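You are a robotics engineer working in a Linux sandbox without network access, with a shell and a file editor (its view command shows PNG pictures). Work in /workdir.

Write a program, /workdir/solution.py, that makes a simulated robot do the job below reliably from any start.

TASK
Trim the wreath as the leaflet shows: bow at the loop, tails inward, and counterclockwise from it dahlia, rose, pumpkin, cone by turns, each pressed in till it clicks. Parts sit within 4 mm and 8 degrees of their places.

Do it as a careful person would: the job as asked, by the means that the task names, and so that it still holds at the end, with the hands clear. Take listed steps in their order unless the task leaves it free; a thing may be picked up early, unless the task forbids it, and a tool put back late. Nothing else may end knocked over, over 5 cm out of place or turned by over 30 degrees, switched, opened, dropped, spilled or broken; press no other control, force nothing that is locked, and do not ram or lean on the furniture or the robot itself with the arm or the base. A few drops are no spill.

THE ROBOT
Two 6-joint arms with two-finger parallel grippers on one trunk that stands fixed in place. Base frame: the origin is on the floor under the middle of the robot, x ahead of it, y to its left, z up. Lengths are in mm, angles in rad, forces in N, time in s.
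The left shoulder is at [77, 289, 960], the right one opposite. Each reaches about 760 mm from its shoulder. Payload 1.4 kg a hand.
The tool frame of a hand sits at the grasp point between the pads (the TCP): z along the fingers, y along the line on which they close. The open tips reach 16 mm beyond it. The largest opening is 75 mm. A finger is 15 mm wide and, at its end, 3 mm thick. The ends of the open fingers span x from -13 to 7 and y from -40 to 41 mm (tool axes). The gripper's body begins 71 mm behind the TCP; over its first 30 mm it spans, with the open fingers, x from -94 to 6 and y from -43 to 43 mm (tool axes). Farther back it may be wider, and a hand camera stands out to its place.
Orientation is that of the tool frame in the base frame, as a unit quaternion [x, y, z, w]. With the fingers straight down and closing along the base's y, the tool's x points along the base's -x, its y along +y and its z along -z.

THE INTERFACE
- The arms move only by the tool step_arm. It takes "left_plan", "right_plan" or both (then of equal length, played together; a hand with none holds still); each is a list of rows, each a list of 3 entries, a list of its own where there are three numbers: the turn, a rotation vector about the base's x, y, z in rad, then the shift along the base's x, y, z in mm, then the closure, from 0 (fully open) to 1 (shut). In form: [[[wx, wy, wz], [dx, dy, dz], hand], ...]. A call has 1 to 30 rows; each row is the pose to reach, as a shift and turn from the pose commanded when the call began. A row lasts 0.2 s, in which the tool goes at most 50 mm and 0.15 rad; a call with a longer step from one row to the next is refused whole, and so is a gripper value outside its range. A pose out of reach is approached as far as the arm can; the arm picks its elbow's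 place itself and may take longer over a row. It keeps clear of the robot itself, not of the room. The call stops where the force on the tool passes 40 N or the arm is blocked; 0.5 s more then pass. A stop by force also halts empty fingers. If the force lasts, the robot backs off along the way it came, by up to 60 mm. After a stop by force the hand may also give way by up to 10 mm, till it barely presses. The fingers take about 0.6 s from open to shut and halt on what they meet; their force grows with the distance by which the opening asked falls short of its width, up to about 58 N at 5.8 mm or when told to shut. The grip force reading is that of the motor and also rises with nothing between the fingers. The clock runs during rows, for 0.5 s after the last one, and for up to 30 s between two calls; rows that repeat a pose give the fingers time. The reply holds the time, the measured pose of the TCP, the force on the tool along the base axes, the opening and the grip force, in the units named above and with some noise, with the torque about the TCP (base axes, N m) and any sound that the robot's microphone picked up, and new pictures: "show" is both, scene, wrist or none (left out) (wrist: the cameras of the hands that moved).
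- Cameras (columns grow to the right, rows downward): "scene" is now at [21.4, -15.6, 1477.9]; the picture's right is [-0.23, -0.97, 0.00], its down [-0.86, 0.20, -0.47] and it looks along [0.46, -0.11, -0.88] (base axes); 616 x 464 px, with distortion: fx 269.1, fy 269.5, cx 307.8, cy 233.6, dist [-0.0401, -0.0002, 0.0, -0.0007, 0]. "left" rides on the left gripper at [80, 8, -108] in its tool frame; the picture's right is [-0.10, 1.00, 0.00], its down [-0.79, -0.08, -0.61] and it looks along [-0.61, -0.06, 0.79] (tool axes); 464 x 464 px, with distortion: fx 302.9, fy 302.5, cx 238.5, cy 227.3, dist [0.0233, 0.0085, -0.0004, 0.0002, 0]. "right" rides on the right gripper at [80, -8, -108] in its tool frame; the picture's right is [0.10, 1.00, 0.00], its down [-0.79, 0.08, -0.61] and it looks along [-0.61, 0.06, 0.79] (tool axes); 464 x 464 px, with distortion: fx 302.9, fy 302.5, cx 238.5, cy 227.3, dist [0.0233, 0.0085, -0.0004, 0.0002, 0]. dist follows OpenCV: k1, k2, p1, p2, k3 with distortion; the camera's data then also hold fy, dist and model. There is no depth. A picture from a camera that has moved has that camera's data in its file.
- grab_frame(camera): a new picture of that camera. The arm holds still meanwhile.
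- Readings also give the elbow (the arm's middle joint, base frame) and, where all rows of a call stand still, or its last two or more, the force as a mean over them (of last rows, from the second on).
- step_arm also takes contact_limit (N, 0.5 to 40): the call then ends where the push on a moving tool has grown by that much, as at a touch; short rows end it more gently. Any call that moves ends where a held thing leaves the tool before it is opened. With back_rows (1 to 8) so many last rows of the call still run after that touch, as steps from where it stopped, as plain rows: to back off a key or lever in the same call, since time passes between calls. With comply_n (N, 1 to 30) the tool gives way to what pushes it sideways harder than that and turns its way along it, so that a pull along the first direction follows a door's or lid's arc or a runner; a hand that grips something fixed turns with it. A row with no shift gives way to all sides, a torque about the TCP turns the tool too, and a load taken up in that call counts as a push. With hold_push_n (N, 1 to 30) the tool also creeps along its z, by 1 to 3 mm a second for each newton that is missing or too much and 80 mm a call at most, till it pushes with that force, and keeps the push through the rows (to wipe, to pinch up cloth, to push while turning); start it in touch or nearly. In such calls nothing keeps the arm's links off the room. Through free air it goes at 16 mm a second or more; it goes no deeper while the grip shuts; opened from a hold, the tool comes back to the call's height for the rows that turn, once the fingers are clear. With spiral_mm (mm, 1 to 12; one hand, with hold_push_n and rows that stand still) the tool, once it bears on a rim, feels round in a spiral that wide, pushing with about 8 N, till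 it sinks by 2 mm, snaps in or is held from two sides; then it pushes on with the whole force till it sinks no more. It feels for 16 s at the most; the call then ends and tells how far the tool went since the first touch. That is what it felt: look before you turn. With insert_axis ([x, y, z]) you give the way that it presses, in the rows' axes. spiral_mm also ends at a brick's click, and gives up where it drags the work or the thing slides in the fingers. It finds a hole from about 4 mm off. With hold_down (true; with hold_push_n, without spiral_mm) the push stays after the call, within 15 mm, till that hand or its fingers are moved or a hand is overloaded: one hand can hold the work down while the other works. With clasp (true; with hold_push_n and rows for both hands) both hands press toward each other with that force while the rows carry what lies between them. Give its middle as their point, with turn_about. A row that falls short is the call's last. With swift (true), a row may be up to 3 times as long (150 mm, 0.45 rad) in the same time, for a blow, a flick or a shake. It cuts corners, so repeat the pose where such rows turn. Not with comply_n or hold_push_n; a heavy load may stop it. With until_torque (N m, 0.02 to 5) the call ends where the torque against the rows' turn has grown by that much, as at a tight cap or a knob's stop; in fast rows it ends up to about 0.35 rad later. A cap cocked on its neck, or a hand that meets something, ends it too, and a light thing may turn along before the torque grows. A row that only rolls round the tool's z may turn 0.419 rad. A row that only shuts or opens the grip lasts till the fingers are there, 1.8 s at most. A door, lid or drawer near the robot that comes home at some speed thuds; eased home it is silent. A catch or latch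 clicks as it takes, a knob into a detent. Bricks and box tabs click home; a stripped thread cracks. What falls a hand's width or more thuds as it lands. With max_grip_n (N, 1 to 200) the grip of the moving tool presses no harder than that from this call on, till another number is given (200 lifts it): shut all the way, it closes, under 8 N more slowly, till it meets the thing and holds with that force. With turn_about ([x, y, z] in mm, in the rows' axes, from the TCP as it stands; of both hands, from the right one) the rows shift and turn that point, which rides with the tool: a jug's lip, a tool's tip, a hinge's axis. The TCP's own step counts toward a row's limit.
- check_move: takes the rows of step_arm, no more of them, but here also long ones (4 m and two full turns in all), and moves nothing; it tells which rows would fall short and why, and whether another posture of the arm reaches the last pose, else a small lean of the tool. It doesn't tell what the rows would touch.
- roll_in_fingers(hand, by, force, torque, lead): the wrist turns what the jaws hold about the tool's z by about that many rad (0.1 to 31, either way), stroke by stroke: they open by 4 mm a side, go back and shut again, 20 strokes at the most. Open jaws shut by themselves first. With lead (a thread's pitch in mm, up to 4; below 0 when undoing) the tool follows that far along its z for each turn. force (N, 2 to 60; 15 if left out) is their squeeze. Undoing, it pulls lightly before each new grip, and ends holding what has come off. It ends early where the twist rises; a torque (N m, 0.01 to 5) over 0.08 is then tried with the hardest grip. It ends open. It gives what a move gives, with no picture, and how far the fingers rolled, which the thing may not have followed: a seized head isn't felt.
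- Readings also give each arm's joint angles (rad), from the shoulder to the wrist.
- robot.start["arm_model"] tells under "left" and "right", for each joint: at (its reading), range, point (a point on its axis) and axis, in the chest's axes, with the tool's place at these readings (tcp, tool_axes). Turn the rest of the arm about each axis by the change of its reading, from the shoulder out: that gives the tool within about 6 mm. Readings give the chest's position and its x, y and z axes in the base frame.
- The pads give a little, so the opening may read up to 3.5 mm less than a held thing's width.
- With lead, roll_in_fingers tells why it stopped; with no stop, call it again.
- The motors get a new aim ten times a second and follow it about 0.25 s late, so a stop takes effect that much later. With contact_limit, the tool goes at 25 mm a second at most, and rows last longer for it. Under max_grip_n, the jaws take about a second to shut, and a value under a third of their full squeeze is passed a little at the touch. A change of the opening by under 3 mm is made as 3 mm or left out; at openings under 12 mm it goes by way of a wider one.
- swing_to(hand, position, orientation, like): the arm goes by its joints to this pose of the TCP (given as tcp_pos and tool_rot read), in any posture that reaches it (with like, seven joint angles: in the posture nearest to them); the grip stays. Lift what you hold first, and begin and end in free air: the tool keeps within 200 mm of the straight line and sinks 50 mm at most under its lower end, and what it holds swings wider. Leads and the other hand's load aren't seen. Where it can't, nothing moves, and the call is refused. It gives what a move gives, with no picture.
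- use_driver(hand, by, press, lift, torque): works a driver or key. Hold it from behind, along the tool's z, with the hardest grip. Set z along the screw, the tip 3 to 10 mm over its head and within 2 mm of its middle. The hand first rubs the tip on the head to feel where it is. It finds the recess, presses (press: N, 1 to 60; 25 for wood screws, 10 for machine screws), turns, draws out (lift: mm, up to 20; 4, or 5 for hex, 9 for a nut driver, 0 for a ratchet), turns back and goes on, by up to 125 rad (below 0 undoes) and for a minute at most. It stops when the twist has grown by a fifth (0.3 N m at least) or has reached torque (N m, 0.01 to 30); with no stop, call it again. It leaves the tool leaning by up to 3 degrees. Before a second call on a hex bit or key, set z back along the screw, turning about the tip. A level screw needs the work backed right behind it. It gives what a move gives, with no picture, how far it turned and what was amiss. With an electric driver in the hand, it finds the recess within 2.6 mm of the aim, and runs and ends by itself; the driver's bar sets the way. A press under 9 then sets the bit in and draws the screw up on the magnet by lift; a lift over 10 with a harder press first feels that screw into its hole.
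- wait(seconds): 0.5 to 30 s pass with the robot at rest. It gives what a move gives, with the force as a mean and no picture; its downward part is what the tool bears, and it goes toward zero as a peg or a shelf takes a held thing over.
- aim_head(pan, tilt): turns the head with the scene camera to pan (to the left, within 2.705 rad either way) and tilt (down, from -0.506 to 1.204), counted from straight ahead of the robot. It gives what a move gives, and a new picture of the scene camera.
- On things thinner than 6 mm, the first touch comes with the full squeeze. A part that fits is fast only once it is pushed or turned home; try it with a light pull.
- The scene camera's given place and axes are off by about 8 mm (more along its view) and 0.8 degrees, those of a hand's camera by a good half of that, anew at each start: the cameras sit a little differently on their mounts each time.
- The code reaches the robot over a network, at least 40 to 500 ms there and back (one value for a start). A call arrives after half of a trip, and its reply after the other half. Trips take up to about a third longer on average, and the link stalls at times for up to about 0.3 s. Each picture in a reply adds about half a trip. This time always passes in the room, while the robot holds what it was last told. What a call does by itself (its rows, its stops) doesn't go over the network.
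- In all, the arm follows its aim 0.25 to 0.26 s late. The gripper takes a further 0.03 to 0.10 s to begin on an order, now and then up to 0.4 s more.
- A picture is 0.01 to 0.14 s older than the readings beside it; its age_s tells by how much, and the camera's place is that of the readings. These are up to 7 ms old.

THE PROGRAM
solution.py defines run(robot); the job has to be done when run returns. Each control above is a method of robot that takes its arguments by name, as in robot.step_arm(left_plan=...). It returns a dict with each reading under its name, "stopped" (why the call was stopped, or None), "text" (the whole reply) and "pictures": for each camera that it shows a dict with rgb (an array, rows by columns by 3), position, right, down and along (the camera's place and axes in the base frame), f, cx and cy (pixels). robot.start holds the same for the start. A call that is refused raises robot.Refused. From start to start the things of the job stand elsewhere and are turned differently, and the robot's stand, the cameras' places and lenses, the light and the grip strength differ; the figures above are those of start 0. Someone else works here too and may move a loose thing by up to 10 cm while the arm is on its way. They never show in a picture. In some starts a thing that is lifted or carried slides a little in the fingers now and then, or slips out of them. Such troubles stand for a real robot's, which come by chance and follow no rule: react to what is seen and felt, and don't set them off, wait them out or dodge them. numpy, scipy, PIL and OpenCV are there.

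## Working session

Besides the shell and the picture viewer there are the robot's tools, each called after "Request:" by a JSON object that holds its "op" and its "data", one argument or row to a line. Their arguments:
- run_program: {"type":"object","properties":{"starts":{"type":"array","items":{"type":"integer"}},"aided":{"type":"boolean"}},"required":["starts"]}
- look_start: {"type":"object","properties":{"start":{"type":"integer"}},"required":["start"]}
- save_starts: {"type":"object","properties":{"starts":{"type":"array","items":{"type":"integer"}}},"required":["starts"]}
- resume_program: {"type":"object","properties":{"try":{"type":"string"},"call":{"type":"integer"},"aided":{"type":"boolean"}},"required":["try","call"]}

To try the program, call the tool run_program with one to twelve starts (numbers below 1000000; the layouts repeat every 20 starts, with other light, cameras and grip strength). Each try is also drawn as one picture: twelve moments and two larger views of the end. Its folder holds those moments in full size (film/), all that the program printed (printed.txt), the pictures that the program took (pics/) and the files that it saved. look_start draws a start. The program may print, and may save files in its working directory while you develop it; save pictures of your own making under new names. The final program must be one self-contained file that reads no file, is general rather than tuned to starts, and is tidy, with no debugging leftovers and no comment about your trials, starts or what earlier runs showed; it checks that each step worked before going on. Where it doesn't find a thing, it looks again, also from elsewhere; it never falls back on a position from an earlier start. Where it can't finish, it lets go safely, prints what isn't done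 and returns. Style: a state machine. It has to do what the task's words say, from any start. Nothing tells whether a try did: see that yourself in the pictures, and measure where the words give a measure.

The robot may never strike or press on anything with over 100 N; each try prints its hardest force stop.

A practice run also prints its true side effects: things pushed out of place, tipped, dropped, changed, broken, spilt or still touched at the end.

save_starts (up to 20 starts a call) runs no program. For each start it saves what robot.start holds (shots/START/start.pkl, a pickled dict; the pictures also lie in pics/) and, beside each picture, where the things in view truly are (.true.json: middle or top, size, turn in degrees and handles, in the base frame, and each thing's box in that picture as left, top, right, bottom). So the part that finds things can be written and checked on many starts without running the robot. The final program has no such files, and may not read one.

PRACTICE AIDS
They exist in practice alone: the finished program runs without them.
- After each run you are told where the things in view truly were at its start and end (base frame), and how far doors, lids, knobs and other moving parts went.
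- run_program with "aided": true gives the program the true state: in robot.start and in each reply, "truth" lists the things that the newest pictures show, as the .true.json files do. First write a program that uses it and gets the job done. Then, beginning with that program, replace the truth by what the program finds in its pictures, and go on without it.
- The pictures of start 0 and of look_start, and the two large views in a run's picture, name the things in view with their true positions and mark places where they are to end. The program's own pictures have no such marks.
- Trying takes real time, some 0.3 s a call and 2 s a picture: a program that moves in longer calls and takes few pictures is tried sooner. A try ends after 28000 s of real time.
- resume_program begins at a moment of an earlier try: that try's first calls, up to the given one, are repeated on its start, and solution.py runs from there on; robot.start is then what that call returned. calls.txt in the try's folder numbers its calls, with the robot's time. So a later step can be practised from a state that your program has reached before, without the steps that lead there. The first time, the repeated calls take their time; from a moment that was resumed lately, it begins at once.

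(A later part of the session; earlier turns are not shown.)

```bash
cd /workdir && wc -l src/* && ls
```

```text
   111 src/a_head.py
   130 src/b_kin.py
    63 src/c_cam.py
   110 src/d_body.py
   222 src/e_boards.py
   149 src/f_room.py
   117 src/g_parts.py
    91 src/h_space.py
   104 src/i_pilot.py
   255 src/j_sight.py
   120 src/k_eyes.py
    71 src/k_spot.py
   236 src/l_plans.py
   109 src/m_insert.py
   382 src/z_job.py
  2270 total
dev
pics
runs
shots
solution.py
src
start0
tmp
```

```bash
cd /workdir && cat src/z_job*
```

```text
# ---------------------------------------------------------------- the job, as a state machine

LEAST_LIKENESS = 200.0
MOST_ROUNDS = 18
MOST_SETBACKS = 60


class Job:
    """Each state is a method that returns the next state, or None at the end."""

    def __init__(self, robot):
        self.body = Body(robot)
        self.pilot = Pilot(self.body)
        self.room = self.calibration = self.planner = self.scene = self.places = None
        self.whites = {}
        self.part = self.hand = self.hole = self.handover = self.in_hand = None
        self.rounds = dict.fromkeys(KINDS, 0)
        self.duds, self.tried, self.missed, self.silent = [], [], [], []
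        self.handlings = self.setbacks = 0

    def run(self, state):
        while state is not None:
            checkpoint(self, state)  #dev
            try:
                state = state()
            except (Setback, ValueError, IndexError) as setback:
                print(f"Setback: {setback}.")
                note("SETBACK", setback, "" if isinstance(setback, Setback) else traceback.format_exc())  #dev
                self.setbacks += 1
                state = self.recover if self.setbacks < MOST_SETBACKS + 4 else None
        self.report()

    def survey(self):
        """Finds the ring and what stands round it."""
        for hand in HANDS:
            self.park(hand)
        for pan, tilt in ((0.0, 1.0), (0.0, 0.85), (0.25, 1.1), (-0.25, 1.1)):
            self.scene = View("scene", self.body.call("aim_head", pan=pan, tilt=tilt)["pictures"]["scene"])
            self.room = self.pilot.room = find_room(self.scene)
            if self.room is not None:
                return self.calibrate
        return None

    def calibrate(self):
        """Learns from the holes how the arms and cameras truly stand."""
        room = self.room
        self.calibration = Calibration(self.body.models, room.boards)
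        pixels = self.scene.project(self.calibration.holes())
        for hand in HANDS:
            views, counts = [], []
            for q in calibration_tour(self.pilot, hand):
                if self.pilot.travel(hand, q):
                    views.append(self.body.look(hand))
                    counts.append(len(self.calibration.add(views[-1])))
            note("holes", counts)  #dev
            if np.count_nonzero(counts) < max(3, 0.6 * len(counts)):
                raise Setback("the ring's holes aren't where they seemed to be")
            self.calibration.add_fingertips(views)
            self.whites[hand] = table_colour([self.body.repose(view) for view in views], room.ring)
            self.park(hand)
        self.calibration.digest()
        self.scene.pose = trued_pose(self.scene, pixels, self.calibration.holes())
        self.whites["scene"] = table_colour([self.scene], room.ring)
        again = find_room(self.scene) or room
        room.block, room.leaflet, room.wall, room.front = again.block, again.leaflet, again.wall, again.front
        self.planner, self.places = Planner(self.pilot), [board.where for board in room.boards]
        return self.choose

    def choose(self):
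        """Looks over the table and settles on the next part."""
        self.overlook()
        if not self.due():
            return None
        self.planner.loose = self.likely_parts(self.scene)
        return self.examine if self.settle_on(self.planner.loose) else self.search

    def search(self):
        """Looks for a missing part from close by, all over the table."""
        self.room.front = GRID_X[0]
        for hand in HANDS:
            for q in search_tour(self.pilot, hand):
                if self.pilot.travel(hand, q) and self.settle_on(self.likely_parts(self.body.look(hand))):
                    self.park(OTHER[self.hand])
                    return self.examine
            self.park(hand)
        self.rounds[self.due()[0]] += MOST_ROUNDS // 3
        return self.choose

    def examine(self):
        """Finds how the part and its near neighbours lie, from close looks."""
        planner, sights = self.planner, []
        for count, q in enumerate(close_views(planner, self.hand, self.part.middle)):
            self.travel(self.hand, q)
            sights.append(self.sight(self.hand))
            if count:
                fit, score = self.seek_on_table(self.part, sights)
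                directions = np.array([sight.camera.pos for sight in sights]) - fit.part.middle
                if score < 0 or fit.stem > 15 and angle_between(directions[:, None], directions).max() > rad(40):
                    break
        note("EXAMINE", self.part.kind.name, self.hand, fit.part.middle, "tilt", np.degrees(angle_between(fit.part.axis, UP)), "score", score, "head", fit.head, "stem", fit.stem, "true", truth_near(self.part.kind, fit.part.middle))  #dev
        if score < LEAST_LIKENESS or (fit.stem < 6 and fit.head < 0.4):
            self.duds.append(self.part)
            raise Setback(f"no {self.part.kind.name} is where one seemed to be")
        self.part = fit.part
        self.hole = planner.hole_of(self.part)
        if self.hole is not None:
            return self.press_home
        for i, other in enumerate(planner.loose):
            if norm(other.middle - self.part.middle) < (85 if other.kind.round and self.part.kind.round else 120):
                fit, score = self.seek_on_table(other, sights)
                planner.loose[i] = fit.part if score > LEAST_LIKENESS else other
        return self.pick

    def pick(self):
        body, hand, part = self.body, self.hand, self.part
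        grasp = self.planner.best_grasp(hand, part, self.missed)
        if grasp.cost > 1.5:
            grasp = min(grasp, self.planner.best_grasp(OTHER[hand], part, self.missed), key=lambda each: each.cost)
        hand = self.hand = grasp.hand
        note("GRASP", hand, "cost", grasp.cost, grasp.tool.pos, "z", grasp.tool.rot[:, 2] * 10, "open", grasp.opening, "axis in hand", grasp.held.axis * 10)  #dev
        if not np.isfinite(grasp.cost):
            raise Setback(f"the {part.kind.name} is out of reach")
        self.park(OTHER[hand])
        self.travel(hand, body.models[hand].joints(lifted(grasp.tool, grasp.opening)))
        sight = self.sight(hand)
        shown = likeness(part, sight)[0]
        note("  last look", shown)  #dev
        if shown < 0:
            raise Setback(f"the {part.kind.name} is no longer there")
        body.grip(hand, grasp.opening)
        self.missed.append(grasp.tool)
        if body.straight(hand, grasp.tool, pace=0.4) or body.settle(hand, grasp.tool, 1.2, tries=2) > 5:
            raise Setback(f"the way to the {part.kind.name} is blocked")
        self.close_on(hand, grasp, part.on(body.tool(hand).inverse()))
        self.rise(hand)
        self.missed.pop()
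        return self.inspect

    def inspect(self):
        """Measures with both hands' cameras how the part sits in the fingers."""
        body, hand, other = self.body, self.hand, OTHER[self.hand]
        middle = lift(self.room.ring.where[:2], PASS_Z)
        self.park(other)
        self.travel(hand, body.models[hand].joints(Pose(middle, leaning(outward(hand, middle), rad(35)))))
        tool, held = body.tool(hand), self.pilot.loads[hand]
        sights = [self.sight(hand, tool, 0.3)]
        for attempt in range(3):
            q = side_view(self.pilot, hand, sights)
            if q is not None and self.pilot.travel(other, q):
                sights.append(self.sight(other, tool, 1.2))
            fit, score = seek_part(held.kind, sights, held.middle, 12.0, expected=held)
            note("INSPECT", hand, "w", body.width(hand), "middle", fit.part.middle, "axis", fit.part.axis * 10, "tip moved", fit.part.pose.pos - held.pose.pos, "score", score, "head", fit.head, "stem", fit.stem, "doubt", np.degrees(fit.tilt_doubt), fit.place_doubt)  #dev
            held = self.pilot.loads[hand] = fit.part
            if fit.tilt_doubt < rad(2.2) and fit.stem > 20:
                break
        self.check_load(hand)
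        self.in_hand = seen_in_hand(held, sights[0])
        cost = self.planner.best_seat(hand, held)[0] + (0 if body.width(hand) > 0.7 * held.kind.width else np.inf)
        note("  seat cost", cost)  #dev
        if cost > 1.5 and self.handlings < 5:
            self.handover = self.planner.best_pass(hand, held)
            if self.handover is not None and self.handover[1].cost + PASS_COST < cost:
                return self.hand_over
        return self.insert if cost < 6 else self.lay_down

    def hand_over(self):
        """Passes the part to the other hand, which takes it in a better grip."""
        body, giver, (tool, grasp) = self.body, self.hand, self.handover
        taker = grasp.hand
        note("PASS", giver, "cost", grasp.cost, "width", grasp.width, "axis in taker", grasp.held.axis * 10, "giver z", tool.rot[:, 2] * 10, "taker z", grasp.tool.rot[:, 2] * 10)  #dev
        self.handlings += 1
        self.park(taker)
        self.travel(giver, body.models[giver].joints(tool))
        goal = body.tool(giver) @ tool.inverse() @ grasp.tool
        body.grip(taker, grasp.opening)
        self.travel(taker, body.models[taker].joints(backed(goal, 55)))
        body.settle(taker, backed(goal, 55), 1.5, tries=1)
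        try:
            if body.straight(taker, goal, pace=0.3) or body.settle(taker, goal, 1.2, tries=2) > 4:
                raise Setback("the hands met")
            self.check_load(giver)
            self.close_on(taker, grasp, self.pilot.loads[giver].on(body.tool(taker).inverse() @ body.tool(giver)))
            body.grip(giver, body.width(giver) + 12)
            self.pilot.loads[giver], self.hand = None, taker
        finally:
            empty = OTHER[self.hand]
            body.straight(empty, backed(body.tool(empty), 55), pace=0.4)
        self.check_load(taker)
        return self.inspect

    def insert(self):
        """Sets the peg into a hole and presses it home, if the fingers leave room for that."""
        body, hand, ring = self.body, self.hand, self.room.ring
        self.park(OTHER[hand])
        held = self.pilot.loads[hand]
        cost, hole, rot = self.planner.best_seat(hand, held)
        rot = rot @ held.pose.rot.T
        note("SEAT", hole, "cost", cost, "z", rot[:, 2] * 10)  #dev
        self.travel(hand, hole_view(self.planner, hand, Pose(ring.holes()[hole] - rot @ held.pose.pos, rot), ring.holes()[hole]))
        sight = self.sight(hand, body.tool(hand), 0.3)
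        before = ring.holes()[hole]  #dev
        self.calibration.relocate(ring, ring.where, 2.5)
        seen = self.calibration.add(sight.view, needed=4.0)
        self.calibration.digest()
        slid = norm(seen_in_hand(held, sight) - self.in_hand).max()
        note("  holes", seen, hole in seen, "moved", ring.holes()[hole] - before, "slid", slid)  #dev
        if not any(seen < len(HOLE_KINDS)):
            raise Setback("the ring's holes aren't where they were")
        if slid > 2.0 + self.handlings / 2:
            raise Setback(f"the {held.kind.name} has slid in the fingers")
        tool = Pose(ring.holes()[hole] - rot @ held.pose.pos, rot)
        self.travel(hand, body.models[hand].joints(lifted(tool, body.width(hand), held)))
        if body.straight(hand, tool.shifted(12 * UP), pace=0.5):
            raise Setback("the way to the hole is blocked")
        insertion = Insertion(body, hand, held, rot, ring.holes()[hole])
        if not any(insertion.peck() for attempt in range(10)):
            insertion.withdraw()
            raise Setback(f"the {held.kind.name} didn't find its hole")
        room = self.planner.finger_room(tool.shifted(-PEG_LENGTH * UP), body.width(hand))
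        clicked = insertion.seat(room)
        note("DONE" if clicked else "SET", hole, "pecks", len(insertion.touches) + 1, "room", room, "tip", insertion.offset())  #dev
        self.release(hand)
        self.part = seated(ring, hole)
        if clicked:
            self.planner.filled.add(hole)
        return self.choose if clicked else self.examine

    def press_home(self):
        """Presses with the fingertips on a part that stands in its hole."""
        body, kind = self.body, self.part.kind
        crown, opening = self.part.pose.place(kind.corners[:, 2].max() * UP), 14.0 * kind.round
        hand, tool = self.planner.best_press(crown, opening)
        note("TAMP", hand, crown, "z", tool.rot[:, 2] * 10)  #dev
        self.park(OTHER[hand])
        body.grip(hand, opening)
        self.travel(hand, body.models[hand].joints(lifted(tool.shifted(15 * UP), opening)))
        touch = Touch(body, hand, FINGER_END, tool.rot, crown)
        for height in (12.0, 7.0, 7.0):
            touch.go(touch.joints([0.0, 0.0], height))
        touch.push(1.5, sink=8.0)
        clicked = touch.press(30.0, 12.0)
        note("DONE" if clicked else "SILENT", self.hole)  #dev
        self.rise(hand)
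        self.silent = [hole for hole in self.silent if hole != self.hole] if clicked else self.silent + [self.hole]
        if clicked or self.silent.count(self.hole) > 2:
            self.planner.filled.add(self.hole)
            return self.choose
        self.hand = hand
        body.grip(hand, FULL_OPENING)
        return self.examine

    def lay_down(self):
        """Lets go of the part on the table inside the ring."""
        body, hand = self.body, self.hand
        held = self.pilot.loads[hand]
        places = lift(self.room.ring.where[:2] + square_grid(32.0, 32.0).reshape(-1, 2), TABLE_Z)
        crowding = tightness(parts_distance(self.planner.loose, places + 20 * UP) - 35) + norm(places - places[4]) / 50
        swing, lean = grid_of(rad(np.arange(-180, 180, 20)), rad(np.arange(-30, 51, 10)))
        rot = leaning(swing, lean)
        lowest = (held.pose.place(held.kind.corners) @ rot[:, 2].T).min(0)
        tools = Pose(places[crowding.argmin()] - apply(rot, held.middle) * [1, 1, 0] + np.outer(2 - lowest, UP), rot)
        tool = tools[self.planner.pose_costs(hand, tools, body.width(hand) + 10).argmin()]
        self.park(OTHER[hand])
        self.travel(hand, body.models[hand].joints(lifted(tool, body.width(hand), held)))
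        body.straight(hand, tool, pace=0.4)
        self.release(hand)
        return self.choose

    def recover(self):
        """Brings the hands into the free air and goes on with what they still hold."""
        self.body.call("wait", seconds=0.5)
        for hand in HANDS:
            if self.body.width(hand) < 3:
                self.pilot.loads[hand] = None
            self.rise(hand)
        if self.planner is None:
            return self.survey if self.setbacks < 4 else None
        if self.pilot.loads[self.hand or "left"] is None:
            return self.choose
        self.handlings += 1
        if self.handlings > 6 or self.setbacks >= MOST_SETBACKS:
            return self.lay_down
        self.overlook()
        return self.inspect

    def report(self):
        filled = self.planner.filled if self.planner else set()
        for hole, kind in enumerate(HOLE_KINDS):
            if hole not in filled or hole in self.silent:
                print(f"Not done: the {kind.name} at hole {hole}", "didn't click." if hole in filled else "isn't in.")
        print(f"{len(filled - set(self.silent))} of {len(HOLE_KINDS)} parts have clicked home.")

    # Steps that the states share.

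    def due(self):
        """The kinds that are still to be done, in the leaflet's order."""
        return [kind for kind in KINDS
                if self.planner.free_holes(kind) and self.rounds[kind] < MOST_ROUNDS and self.setbacks < MOST_SETBACKS]

    def overlook(self):
        """Takes a new picture of the table, clear of the arms, and follows any board that has been moved."""
        for hand in HANDS:
            self.park(hand)
        view = View("scene", self.body.call("grab_frame", camera="scene")["pictures"]["scene"])
        view.pose = self.scene.pose
        for board, place in zip(self.room.boards, self.places):
            where = traced(board, place, self.scene, view)
            if norm((where - board.where) * [1, 1, 130]) > 7:
                note("BOARD MOVED", where - board.where)  #dev
                self.calibration.relocate(board, where, 4.0)
        self.scene, self.places = view, [board.where for board in self.room.boards]

    def likely_parts(self, view):
        """The loose parts that a picture shows, as many of each kind as are missing."""
        planner = self.planner
        spots = spot_parts(view, self.whites[view.camera], self.room, planner.sockets(), planner.placed())
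        for spot in spots:
            spot.score -= 0.3 * sum(same_place(spot.part, dud) for dud in self.duds)
        spots = sorted((spot for spot in spots if spot.score > 0.3), key=lambda spot: -spot.score)
        note("spots", [(s.part.middle[:2].round().tolist(), round(float(s.score), 2)) for s in spots if s.part.kind is self.due()[0]][:6])  #dev
        return [part for kind in KINDS for part in
                [spot.part for spot in spots if spot.part.kind is kind][:len(planner.free_holes(kind))]]

    def settle_on(self, parts):
        """Chooses the part of the due kind that has given least trouble; tells whether there is one."""
        candidates = [part for part in parts if [part.kind] == self.due()[:1]]
        if candidates:
            self.part = min(candidates, key=lambda part: sum(same_place(part, other) for other in self.tried))
            self.planner.loose = [part for part in self.planner.loose if not same_place(part, self.part)]
            self.tried.append(self.part)
            self.hand = min(HANDS, key=lambda hand: norm(self.part.middle - arm_base(hand)))
            self.rounds[self.part.kind] += 1
            self.handlings = 0
        return bool(candidates)

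    def sight(self, hand, frame=None, doubt=0.5):
        hands = [(self.body.tool(each), self.body.width(each)) for each in (HANDS if frame else [hand])]
        return Sight(self.body.look(hand), self.whites[hand], hands, frame, doubt)

    def seek_on_table(self, part, sights):
        return seek_part(part.kind, sights, lift(part.middle[:2], 774.0), [24.0, 24.0, 21.0], self.planner.sockets())

    def check_load(self, hand):
        if self.pilot.loads[hand] is not None and self.body.width(hand) < 3:
            raise Setback(f"the {self.pilot.loads[hand].kind.name} has slipped out of the fingers")

    def travel(self, hand, q):
        arrived = self.pilot.travel(hand, q)
        self.check_load(hand)
        if not arrived:
            raise Setback(f"the {hand} hand didn't get through")

    def park(self, hand):
        if not self.pilot.rest(hand):
            raise Setback(f"the {hand} hand didn't get to its rest")
        if self.pilot.loads[hand] is None:
            self.body.grip(hand, FULL_OPENING)

    def rise(self, hand):
        tool = self.body.tool(hand)
        goal = lifted(tool, self.body.width(hand), self.pilot.loads[hand])
        if tool.gap(goal)[0] > 4:
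            self.body.straight(hand, goal, pace=0.4)
        self.check_load(hand)

    def close_on(self, hand, grasp, held):
        width = self.body.grip(hand, 0.0)
        if not 0.35 * grasp.width < width < grasp.width + 18:
            self.body.grip(hand, grasp.opening)
            raise Setback(f"the fingers missed the {held.kind.name}")
        self.pilot.loads[hand] = Part(held.kind, held.pose.shifted([0.0, grasp.held.middle[1] - held.middle[1], 0.0]))

    def release(self, hand):
        self.body.grip(hand, self.body.width(hand) + 9)
        self.pilot.loads[hand] = None
        self.rise(hand)
        self.body.grip(hand, FULL_OPENING)


def run(robot):
    job = Job(robot)
    job.run(job.survey)
```

```bash
cd /workdir && cat src/a_head.py src/b_kin.py src/c_cam.py src/d_body.py
```

```text
"""Trims the fall wreath: dahlias, roses, pumpkins, cones and last the bow.

Lengths are in mm and angles in rad unless a name or a call of rad() says otherwise.
"""
import functools
import itertools
import re
from dataclasses import dataclass

import cv2
import numpy as np
from scipy import ndimage
from scipy.spatial import ConvexHull
from scipy.spatial.transform import Rotation

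rad = np.radians
UP = np.array([0.0, 0.0, 1.0])
TABLE_Z = 740.0
BOARD_Z = 758.0
HANDS = {"left": 1, "right": -1}
OTHER = {"left": "right", "right": "left"}


# ---------------------------------------------------------------- geometry

def norm(v):
    return np.linalg.norm(v, axis=-1)


def unit(v):
    v = np.asarray(v, float)
    return v / np.maximum(norm(v), 1e-9)[..., None]


def angle_between(a, b):
    return np.arccos(np.clip((unit(a) * unit(b)).sum(-1), -1, 1))


def turn(vector):
    return Rotation.from_rotvec(vector).as_matrix()


def turn_vector(matrix):
    return Rotation.from_matrix(matrix).as_rotvec()


def axis_turn(axis, angle):
    """Rotation matrices about the x (0), y (1) or z (2) axis, one for each angle."""
    angle = np.asarray(angle, float)
    i, j = (axis + 1) % 3, (axis + 2) % 3
    out = np.zeros(angle.shape + (3, 3))
    out[..., axis, axis] = 1
    out[..., i, i] = out[..., j, j] = np.cos(angle)
    out[..., j, i] = np.sin(angle)
    out[..., i, j] = -out[..., j, i]
    return out


def apply(rot, v):
    return (rot @ np.asarray(v, float)[..., None])[..., 0]


def frame(z, y):
    """The axes with this z and a y as near to the given one as can be."""
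    z = unit(z)
    x = unit(np.cross(y, z))
    return np.stack([x, np.cross(z, x), np.broadcast_to(z, x.shape)], -1)


@dataclass
class Pose:
    """A place and its axes; both may carry leading dimensions for many poses at once."""
    pos: np.ndarray
    rot: np.ndarray

    def __matmul__(self, other):
        return Pose(self.pos + apply(self.rot, other.pos), self.rot @ other.rot)

    def __getitem__(self, index):
        return Pose(self.pos[index], self.rot[index])

    def inverse(self):
        back = np.swapaxes(self.rot, -1, -2)
        return Pose(-apply(back, self.pos), back)

    def place(self, points):
        """Points of this frame, in the frame around it."""
        points = np.asarray(points, float)
        if points.ndim == 1:
            return self.pos + self.rot @ points
        return points @ np.swapaxes(self.rot, -1, -2) + self.pos[..., None, :]

    def local(self, points):
        return self.inverse().place(points)

    def shifted(self, shift):
        pos = self.pos + shift
        return Pose(pos, np.broadcast_to(self.rot, pos.shape[:-1] + (3, 3)))

    def nudged(self, step):
        """Turned about its own origin by step[:3] and shifted by step[3:]."""
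        return Pose(self.pos + step[3:], turn(step[:3]) @ self.rot)

    def towards(self, other, shares):
        shares = np.asarray(shares, float)[:, None]
        swing = turn_vector(other.rot @ self.rot.T)
        return Pose(self.pos + shares * (other.pos - self.pos), turn(shares * swing) @ self.rot)

    def gap(self, other):
        """Distance and angle to another pose."""
        return norm(other.pos - self.pos), norm(turn_vector(other.rot @ self.rot.T))
# ---------------------------------------------------------------- arm kinematics

UPPER_ARM = 264.0
FOREARM = np.array([245.0, 0.0, 60.0])
WRIST_LINK = 74.0
FLANGE_TO_TOOL = Pose(np.array([166.3, 0.0, -44.0]), np.array([[0.0, 0, 1], [0, 1, 0], [-1, 0, 0]]))
ELBOW_STRAIGHT = np.arctan2(FOREARM[2], FOREARM[0])
JOINT_LOW = np.array([-1.9, -1.45, ELBOW_STRAIGHT + 0.12, -1.5, 0.1, -2.02])
JOINT_HIGH = np.array([1.9, 2.0, 2.95, 1.5, 3.04, 2.02])
JOINT_STIFFNESS = 1000 * np.array([80.0, 80.0, 80.0, 10.0, 10.0, 10.0])
FINGERS_DOWN = np.diag([-1.0, 1.0, -1.0])
FULL_OPENING = 75.0


def arm_base(hand):
    return np.array([60.0, 300.0 * HANDS[hand], 960.0])


def forward(hand, q):
    """The tool's pose and the places of shoulder, elbow, wrist and flange for joint angles q."""
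    side = HANDS[hand]
    rot = axis_turn(2, -side * q[..., 0])
    shoulder = arm_base(hand) + 20.0 * rot[..., 0]
    rot = rot @ axis_turn(1, q[..., 1])
    elbow = shoulder + UPPER_ARM * rot[..., 2]
    rot = rot @ axis_turn(1, q[..., 2] - np.pi / 2)
    wrist = elbow + rot @ FOREARM
    rot = rot @ axis_turn(1, q[..., 3])
    flange = wrist + WRIST_LINK * rot[..., 0]
    rot = rot @ axis_turn(2, side * (q[..., 4] - np.pi / 2)) @ axis_turn(0, -side * q[..., 5])
    return Pose(flange, rot) @ FLANGE_TO_TOOL, np.stack([shoulder, elbow, wrist, flange], -2)


def inverse(hand, tool):
    """Joint angles for a tool pose, elbow up; a pose beyond reach gets an overstretched elbow."""
    side = HANDS[hand]
    flange = tool @ FLANGE_TO_TOOL.inverse()
    offset = flange.pos - arm_base(hand)
    yaw = np.arctan2(offset[..., 1], offset[..., 0])
    m = axis_turn(2, -yaw) @ flange.rot
    pitch = (np.arctan2(-m[..., 2, 0], m[..., 0, 0]) + np.pi / 2) % (2 * np.pi) - np.pi / 2
    sway = np.arcsin(np.clip(m[..., 1, 0], -1, 1))
    roll = np.arctan2(-m[..., 1, 2], m[..., 1, 1])
    out = norm(offset[..., :2]) - 20.0 - WRIST_LINK * np.cos(pitch)
    high = offset[..., 2] + WRIST_LINK * np.sin(pitch)
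    length = norm(FOREARM)
    cosine = (out ** 2 + high ** 2 - UPPER_ARM ** 2 - length ** 2) / (2 * UPPER_ARM * length)
    bend = np.arccos(np.clip(cosine, -1, 1)) - np.maximum(cosine - 1, 0)
    shoulder = np.arctan2(out, high) - np.arctan2(length * np.sin(bend), UPPER_ARM + length * np.cos(bend))
    elbow = bend + ELBOW_STRAIGHT
    return np.stack([-side * yaw, shoulder, elbow, pitch - shoulder - elbow + np.pi / 2,
                     side * sway + np.pi / 2, -side * roll], -1)


def joint_strain(hand, q, point, slant):
    """How far beyond q the soft joints have to be aimed for a point of the tool to push down with one newton.

    The push may lean, by up to a slope, towards the line in which the arm is stiffest.
    """
    places = forward(hand, q + np.vstack([np.zeros(6), 1e-4 * np.eye(6)]))[0].place(point)
    levers = (places[1:] - places[0]) / 1e-4
    bends = levers / JOINT_STIFFNESS[:, None]
    give = levers.T @ bends
    sideways = np.linalg.solve(give[:2, :2], give[:2, 2])
    return bends @ np.r_[unit(sideways) * min(norm(sideways), slant), -1.0]


def joint_room(q):
    """How far the tightest joint is from its limit."""
    return np.minimum(q - JOINT_LOW, JOINT_HIGH - q).min(-1)


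def leaning(azimuth, lean, roll=0.0):
    """Tool axes with the fingers leaning from straight down towards an azimuth, the camera under them."""
    return axis_turn(2, azimuth) @ axis_turn(1, -np.asarray(lean)) @ FINGERS_DOWN @ axis_turn(2, roll)


def outward(hand, point):
    offset = np.asarray(point)[..., :2] - arm_base(hand)[:2]
    return np.arctan2(offset[..., 1], offset[..., 0])


class ArmModel:
    """How an arm and its camera truly stand for the joint angles that the motors read.

    The errors are: six joint offsets, the base's shift and tilt, the sag of four joints,
    the play of two wrist joints, and the turn and shift of the camera on its mount.
    """
    PRIOR = np.r_[0.0, rad(0.55), np.zeros(7), rad([0.0, -1.05, 0.03, 0.0, 0.3, 0.48, 0.13, 0.14]), np.zeros(6)]
    SPREAD = np.r_[rad([0.5, 0.5, 0.5, 2.7, 2.7, 2.7]), 12.0, 12.0, 5.0,
                   rad([0.4, 0.4, 0.02, 0.03, 0.1, 0.2, 0.04, 0.05]), rad([0.35] * 3), [5.0] * 3]
    BASE_PLAY = rad(0.1)

    def __init__(self, hand, mount):
        self.hand = hand
        self.given_mount = mount
        self.errors = self.PRIOR.copy()

    def _bend(self, q, errors):
        tool, joints = forward(self.hand, q)
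        weight = tool.place([-36.0, 0.0, -96.0])
        radial = unit(joints[..., 0, :] - arm_base(self.hand))
        shoulder, elbow, wrist, flange = np.moveaxis((joints * radial[..., None, :]).sum(-1), -1, 0)
        at_wrist = (weight * radial).sum(-1) - wrist + 0.25 * (flange - wrist)
        at_elbow = at_wrist + 2.0 * (wrist - elbow)
        at_shoulder = at_elbow + 3.25 * (elbow - shoulder)
        sway_axis = HANDS[self.hand] * np.cross(unit(joints[..., 3, :] - joints[..., 2, :]), np.cross(UP, radial))
        at_flange = (np.cross(UP, weight - joints[..., 3, :]) * sway_axis).sum(-1)
        torques = np.stack([at_shoulder, at_elbow, at_wrist, at_flange], -1) * 0.00981
        bend = np.zeros(np.broadcast_shapes(q.shape, errors[..., :6].shape)) + errors[..., :6]
        bend[..., 1:5] += errors[..., 11:15] * torques
        bend[..., 3:5] += errors[..., 15:17] * np.tanh(torques[..., 2:] / 0.1)
        return bend

    def _base(self, errors):
        tilt = axis_turn(0, errors[..., 9]) @ axis_turn(1, errors[..., 10])
        return Pose(arm_base(self.hand) + errors[..., 6:9] - tilt @ arm_base(self.hand), tilt)

    def tool(self, q, errors=None):
        errors = self.errors if errors is None else errors
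        return self._base(errors) @ forward(self.hand, q + self._bend(q, errors))[0]

    def mount(self, errors=None):
        errors = self.errors if errors is None else errors
        return Pose(self.given_mount.pos + errors[..., 20:], turn(errors[..., 17:20]) @ self.given_mount.rot)

    def joints(self, tool):
        """The motor angles that bring the tool truly to this pose."""
        q = inverse(self.hand, self._base(self.errors).inverse() @ tool)
        return q - self._bend(q - self._bend(q, self.errors), self.errors)
# ---------------------------------------------------------------- cameras

def given_pose(picture):
    u, _, v = np.linalg.svd(np.array([picture["right"], picture["down"], picture["along"]], float).T)
    return Pose(np.array(picture["position"], float), u @ v)


class View:
    """A picture with its lens and the camera's pose as far as it is known."""

    def __init__(self, camera, picture):
        self.camera = camera
        self.rgb = np.ascontiguousarray(picture["rgb"])
        self.focal = np.array([picture["f"], picture.get("fy", picture["f"])], float)
        self.centre = np.array([picture["cx"], picture["cy"]], float)
        self.dist = np.array(picture.get("dist", np.zeros(5)), float)
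        self.pose = given_pose(picture)
        self.q = self.tool = self.opening = None

    def pixels(self, local):
        """Pixels of points given in the camera's axes; points behind it fall far outside."""
        xy = local[..., :2] / np.maximum(local[..., 2:], 1e-3)
        xy = xy / np.maximum(norm(xy) / 2.0, 1.0)[..., None]
        x, y = xy[..., 0], xy[..., 1]
        k1, k2, p1, p2, k3 = self.dist
        r = x * x + y * y
        gain = 1 + r * (k1 + r * (k2 + r * k3))
        bent = np.stack([x * gain + 2 * p1 * x * y + p2 * (r + 2 * x * x),
                         y * gain + p1 * (r + 2 * y * y) + 2 * p2 * x * y], -1)
        return bent * self.focal + self.centre

    def project(self, points):
        return self.pixels((np.asarray(points, float) - self.pose.pos) @ self.pose.rot)

    def rays(self, pixels):
        matrix = np.array([[self.focal[0], 0, self.centre[0]], [0, self.focal[1], self.centre[1]], [0, 0, 1]])
        flat = cv2.undistortPoints(np.asarray(pixels, float).reshape(-1, 1, 2), matrix, self.dist)[:, 0]
        return unit(np.c_[flat, np.ones(len(flat))] @ self.pose.rot.T)

    def at_height(self, pixels, z):
        rays = self.rays(pixels)
        return self.pose.pos + rays * ((z - self.pose.pos[2]) / np.minimum(rays[:, 2], -1e-3))[:, None]

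    def inside(self, pixels, border=0):
        return ((pixels >= border) & (pixels <= np.array(self.rgb.shape[1::-1]) - 1 - border)).all(-1)


def sample(image, pixels, outside=0.0):
    """An image's values at pixels of any shape, interpolated."""
    flat = np.asarray(pixels, np.float32).reshape(-1, 2)
    padded = np.zeros((-(-len(flat) // 512) * 512, 2), np.float32)
    padded[:len(flat)] = flat
    values = cv2.remap(image, padded.reshape(-1, 512, 2), None, cv2.INTER_LINEAR,
                       borderMode=cv2.BORDER_CONSTANT, borderValue=(outside,) * 4)
    return values.reshape((-1,) + image.shape[2:])[:len(flat)].reshape(np.shape(pixels)[:-1] + image.shape[2:])


def blur(image, sigma):
    return cv2.GaussianBlur(image, (0, 0), sigma)


def disc(radius):
    return cv2.getStructuringElement(cv2.MORPH_ELLIPSE, (2 * radius + 1, 2 * radius + 1))
# ---------------------------------------------------------------- moving the arms

MOST_ROWS = 30


class Setback(Exception):
    """A step hasn't worked."""


class Body:
    """Both arms, moved by their true poses as far as the calibration knows them."""

    def __init__(self, robot):
        self.robot = robot
        self.reading = dict(robot.start)
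        self.clicks = 0
        self.play = dict.fromkeys(HANDS, 0.0)
        self.closure = {hand: float(np.clip(1 - self.width(hand) / FULL_OPENING, 0, 1)) for hand in HANDS}
        self.models = {hand: ArmModel(hand, self.read(hand).inverse() @ given_pose(robot.start["pictures"][hand]))
                       for hand in HANDS}

    def read(self, hand):
        return Pose(np.array(self.reading[hand + "_tcp_pos"], float),
                    Rotation.from_quat(self.reading[hand + "_tool_rot"]).as_matrix())

    def width(self, hand):
        return float(self.reading[hand + "_width"])

    def force(self, hand):
        return np.array(self.reading[hand + "_wrist_force"], float)

    def q(self, hand, read=None):
        """The joint angles, with the play of the first joint taken out."""
        return inverse(hand, self.read(hand) if read is None else read) - np.eye(6)[0] * self.play[hand]

    def tool(self, hand):
        return self.models[hand].tool(self.q(hand))

    def call(self, control, **arguments):
        before = {hand: self.q(hand)[0] for hand in HANDS}
        try:
            reply = getattr(self.robot, control)(**arguments)
        except self.robot.Refused as refusal:
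            raise Setback(f"the robot refused {control} ({refusal})") from refusal
        self.reading.update(reply)
        self.clicks += bool(re.search(r"heard:.*(snap|click)", reply["text"]))
        for hand in HANDS:
            slack = self.play[hand] + self.q(hand)[0] - before[hand]
            self.play[hand] = np.clip(slack, -ArmModel.BASE_PLAY, ArmModel.BASE_PLAY)
        return reply

    def look(self, hand):
        view = View(hand, self.call("grab_frame", camera=hand)["pictures"][hand])
        view.q = self.q(hand, view.pose @ self.models[hand].given_mount.inverse())
        view.opening = self.width(hand)
        return self.repose(view)

    def repose(self, view):
        """Gives a hand's picture the camera pose of the present calibration."""
        model = self.models[view.camera]
        view.tool = model.tool(view.q)
        view.pose = view.tool @ model.mount()
        return view

    def follow(self, hand, path, pace=1.0, rest=0, start=None, **options):
        """Moves through a list of joint angles; tells why it was stopped, or None.

        The path counts from where the arm is, or, while it pushes, from the start it was aimed at.
        """
        path = np.vstack([self.q(hand) if start is None else start, path])
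        fine = np.concatenate([np.linspace(a, b, 40, endpoint=False) for a, b in zip(path, path[1:])] + [path[-1:]])
        poses = forward(hand, fine)[0]
        shift = norm(np.diff(poses.pos, axis=0)) / 44.0
        swing = norm(turn_vector(poses.rot[1:] @ np.swapaxes(poses.rot[:-1], 1, 2))) / 0.135
        rows = np.r_[0, np.cumsum(np.maximum(shift, swing) / pace + 1e-9)]
        marks = np.linspace(0, rows[-1], int(np.ceil(rows[-1])) + 1)[1:]
        stations = np.stack([np.interp(marks, rows, joint) for joint in fine.T], 1)
        stations = np.vstack([stations] + [stations[-1]] * rest)
        origin = poses[0]
        for chunk in np.array_split(stations, -(-len(stations) // MOST_ROWS)):
            aims = forward(hand, chunk)[0]
            stopped = self.step(hand, aims.pos - origin.pos, turn_vector(aims.rot @ origin.rot.T), **options)["stopped"]
            if stopped:
                return stopped
            origin = aims[-1]
        return None

    def step(self, hand, shifts, turns=None, **options):
        turns = np.zeros((len(shifts), 3)) if turns is None else turns
        plan = [[list(map(float, a)), list(map(float, b)), self.closure[hand]] for a, b in zip(turns, shifts)]
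        return self.call("step_arm", **{hand + "_plan": plan}, **options)

    def straight(self, hand, goal, **options):
        here = self.tool(hand)
        count = 1 + int(here.gap(goal)[0] / 25 + here.gap(goal)[1] / 0.15)
        return self.follow(hand, self.models[hand].joints(here.towards(goal, np.arange(1, count + 1) / count)), **options)

    def settle(self, hand, goal, within=1.0, tries=4):
        """Corrects what the soft joints leave of a move; tells how far off the tool still is."""
        for attempt in range(tries):
            if self.tool(hand).gap(goal)[0] < within or self.straight(hand, goal, pace=0.3):
                break
        return self.tool(hand).gap(goal)[0]

    def grip(self, hand, opening, **options):
        closure = float(np.clip(1 - opening / FULL_OPENING, 0, 1))
        if closure != self.closure[hand]:
            self.closure[hand] = closure
            self.step(hand, np.zeros((2, 3)), **options)
        return self.width(hand)
```

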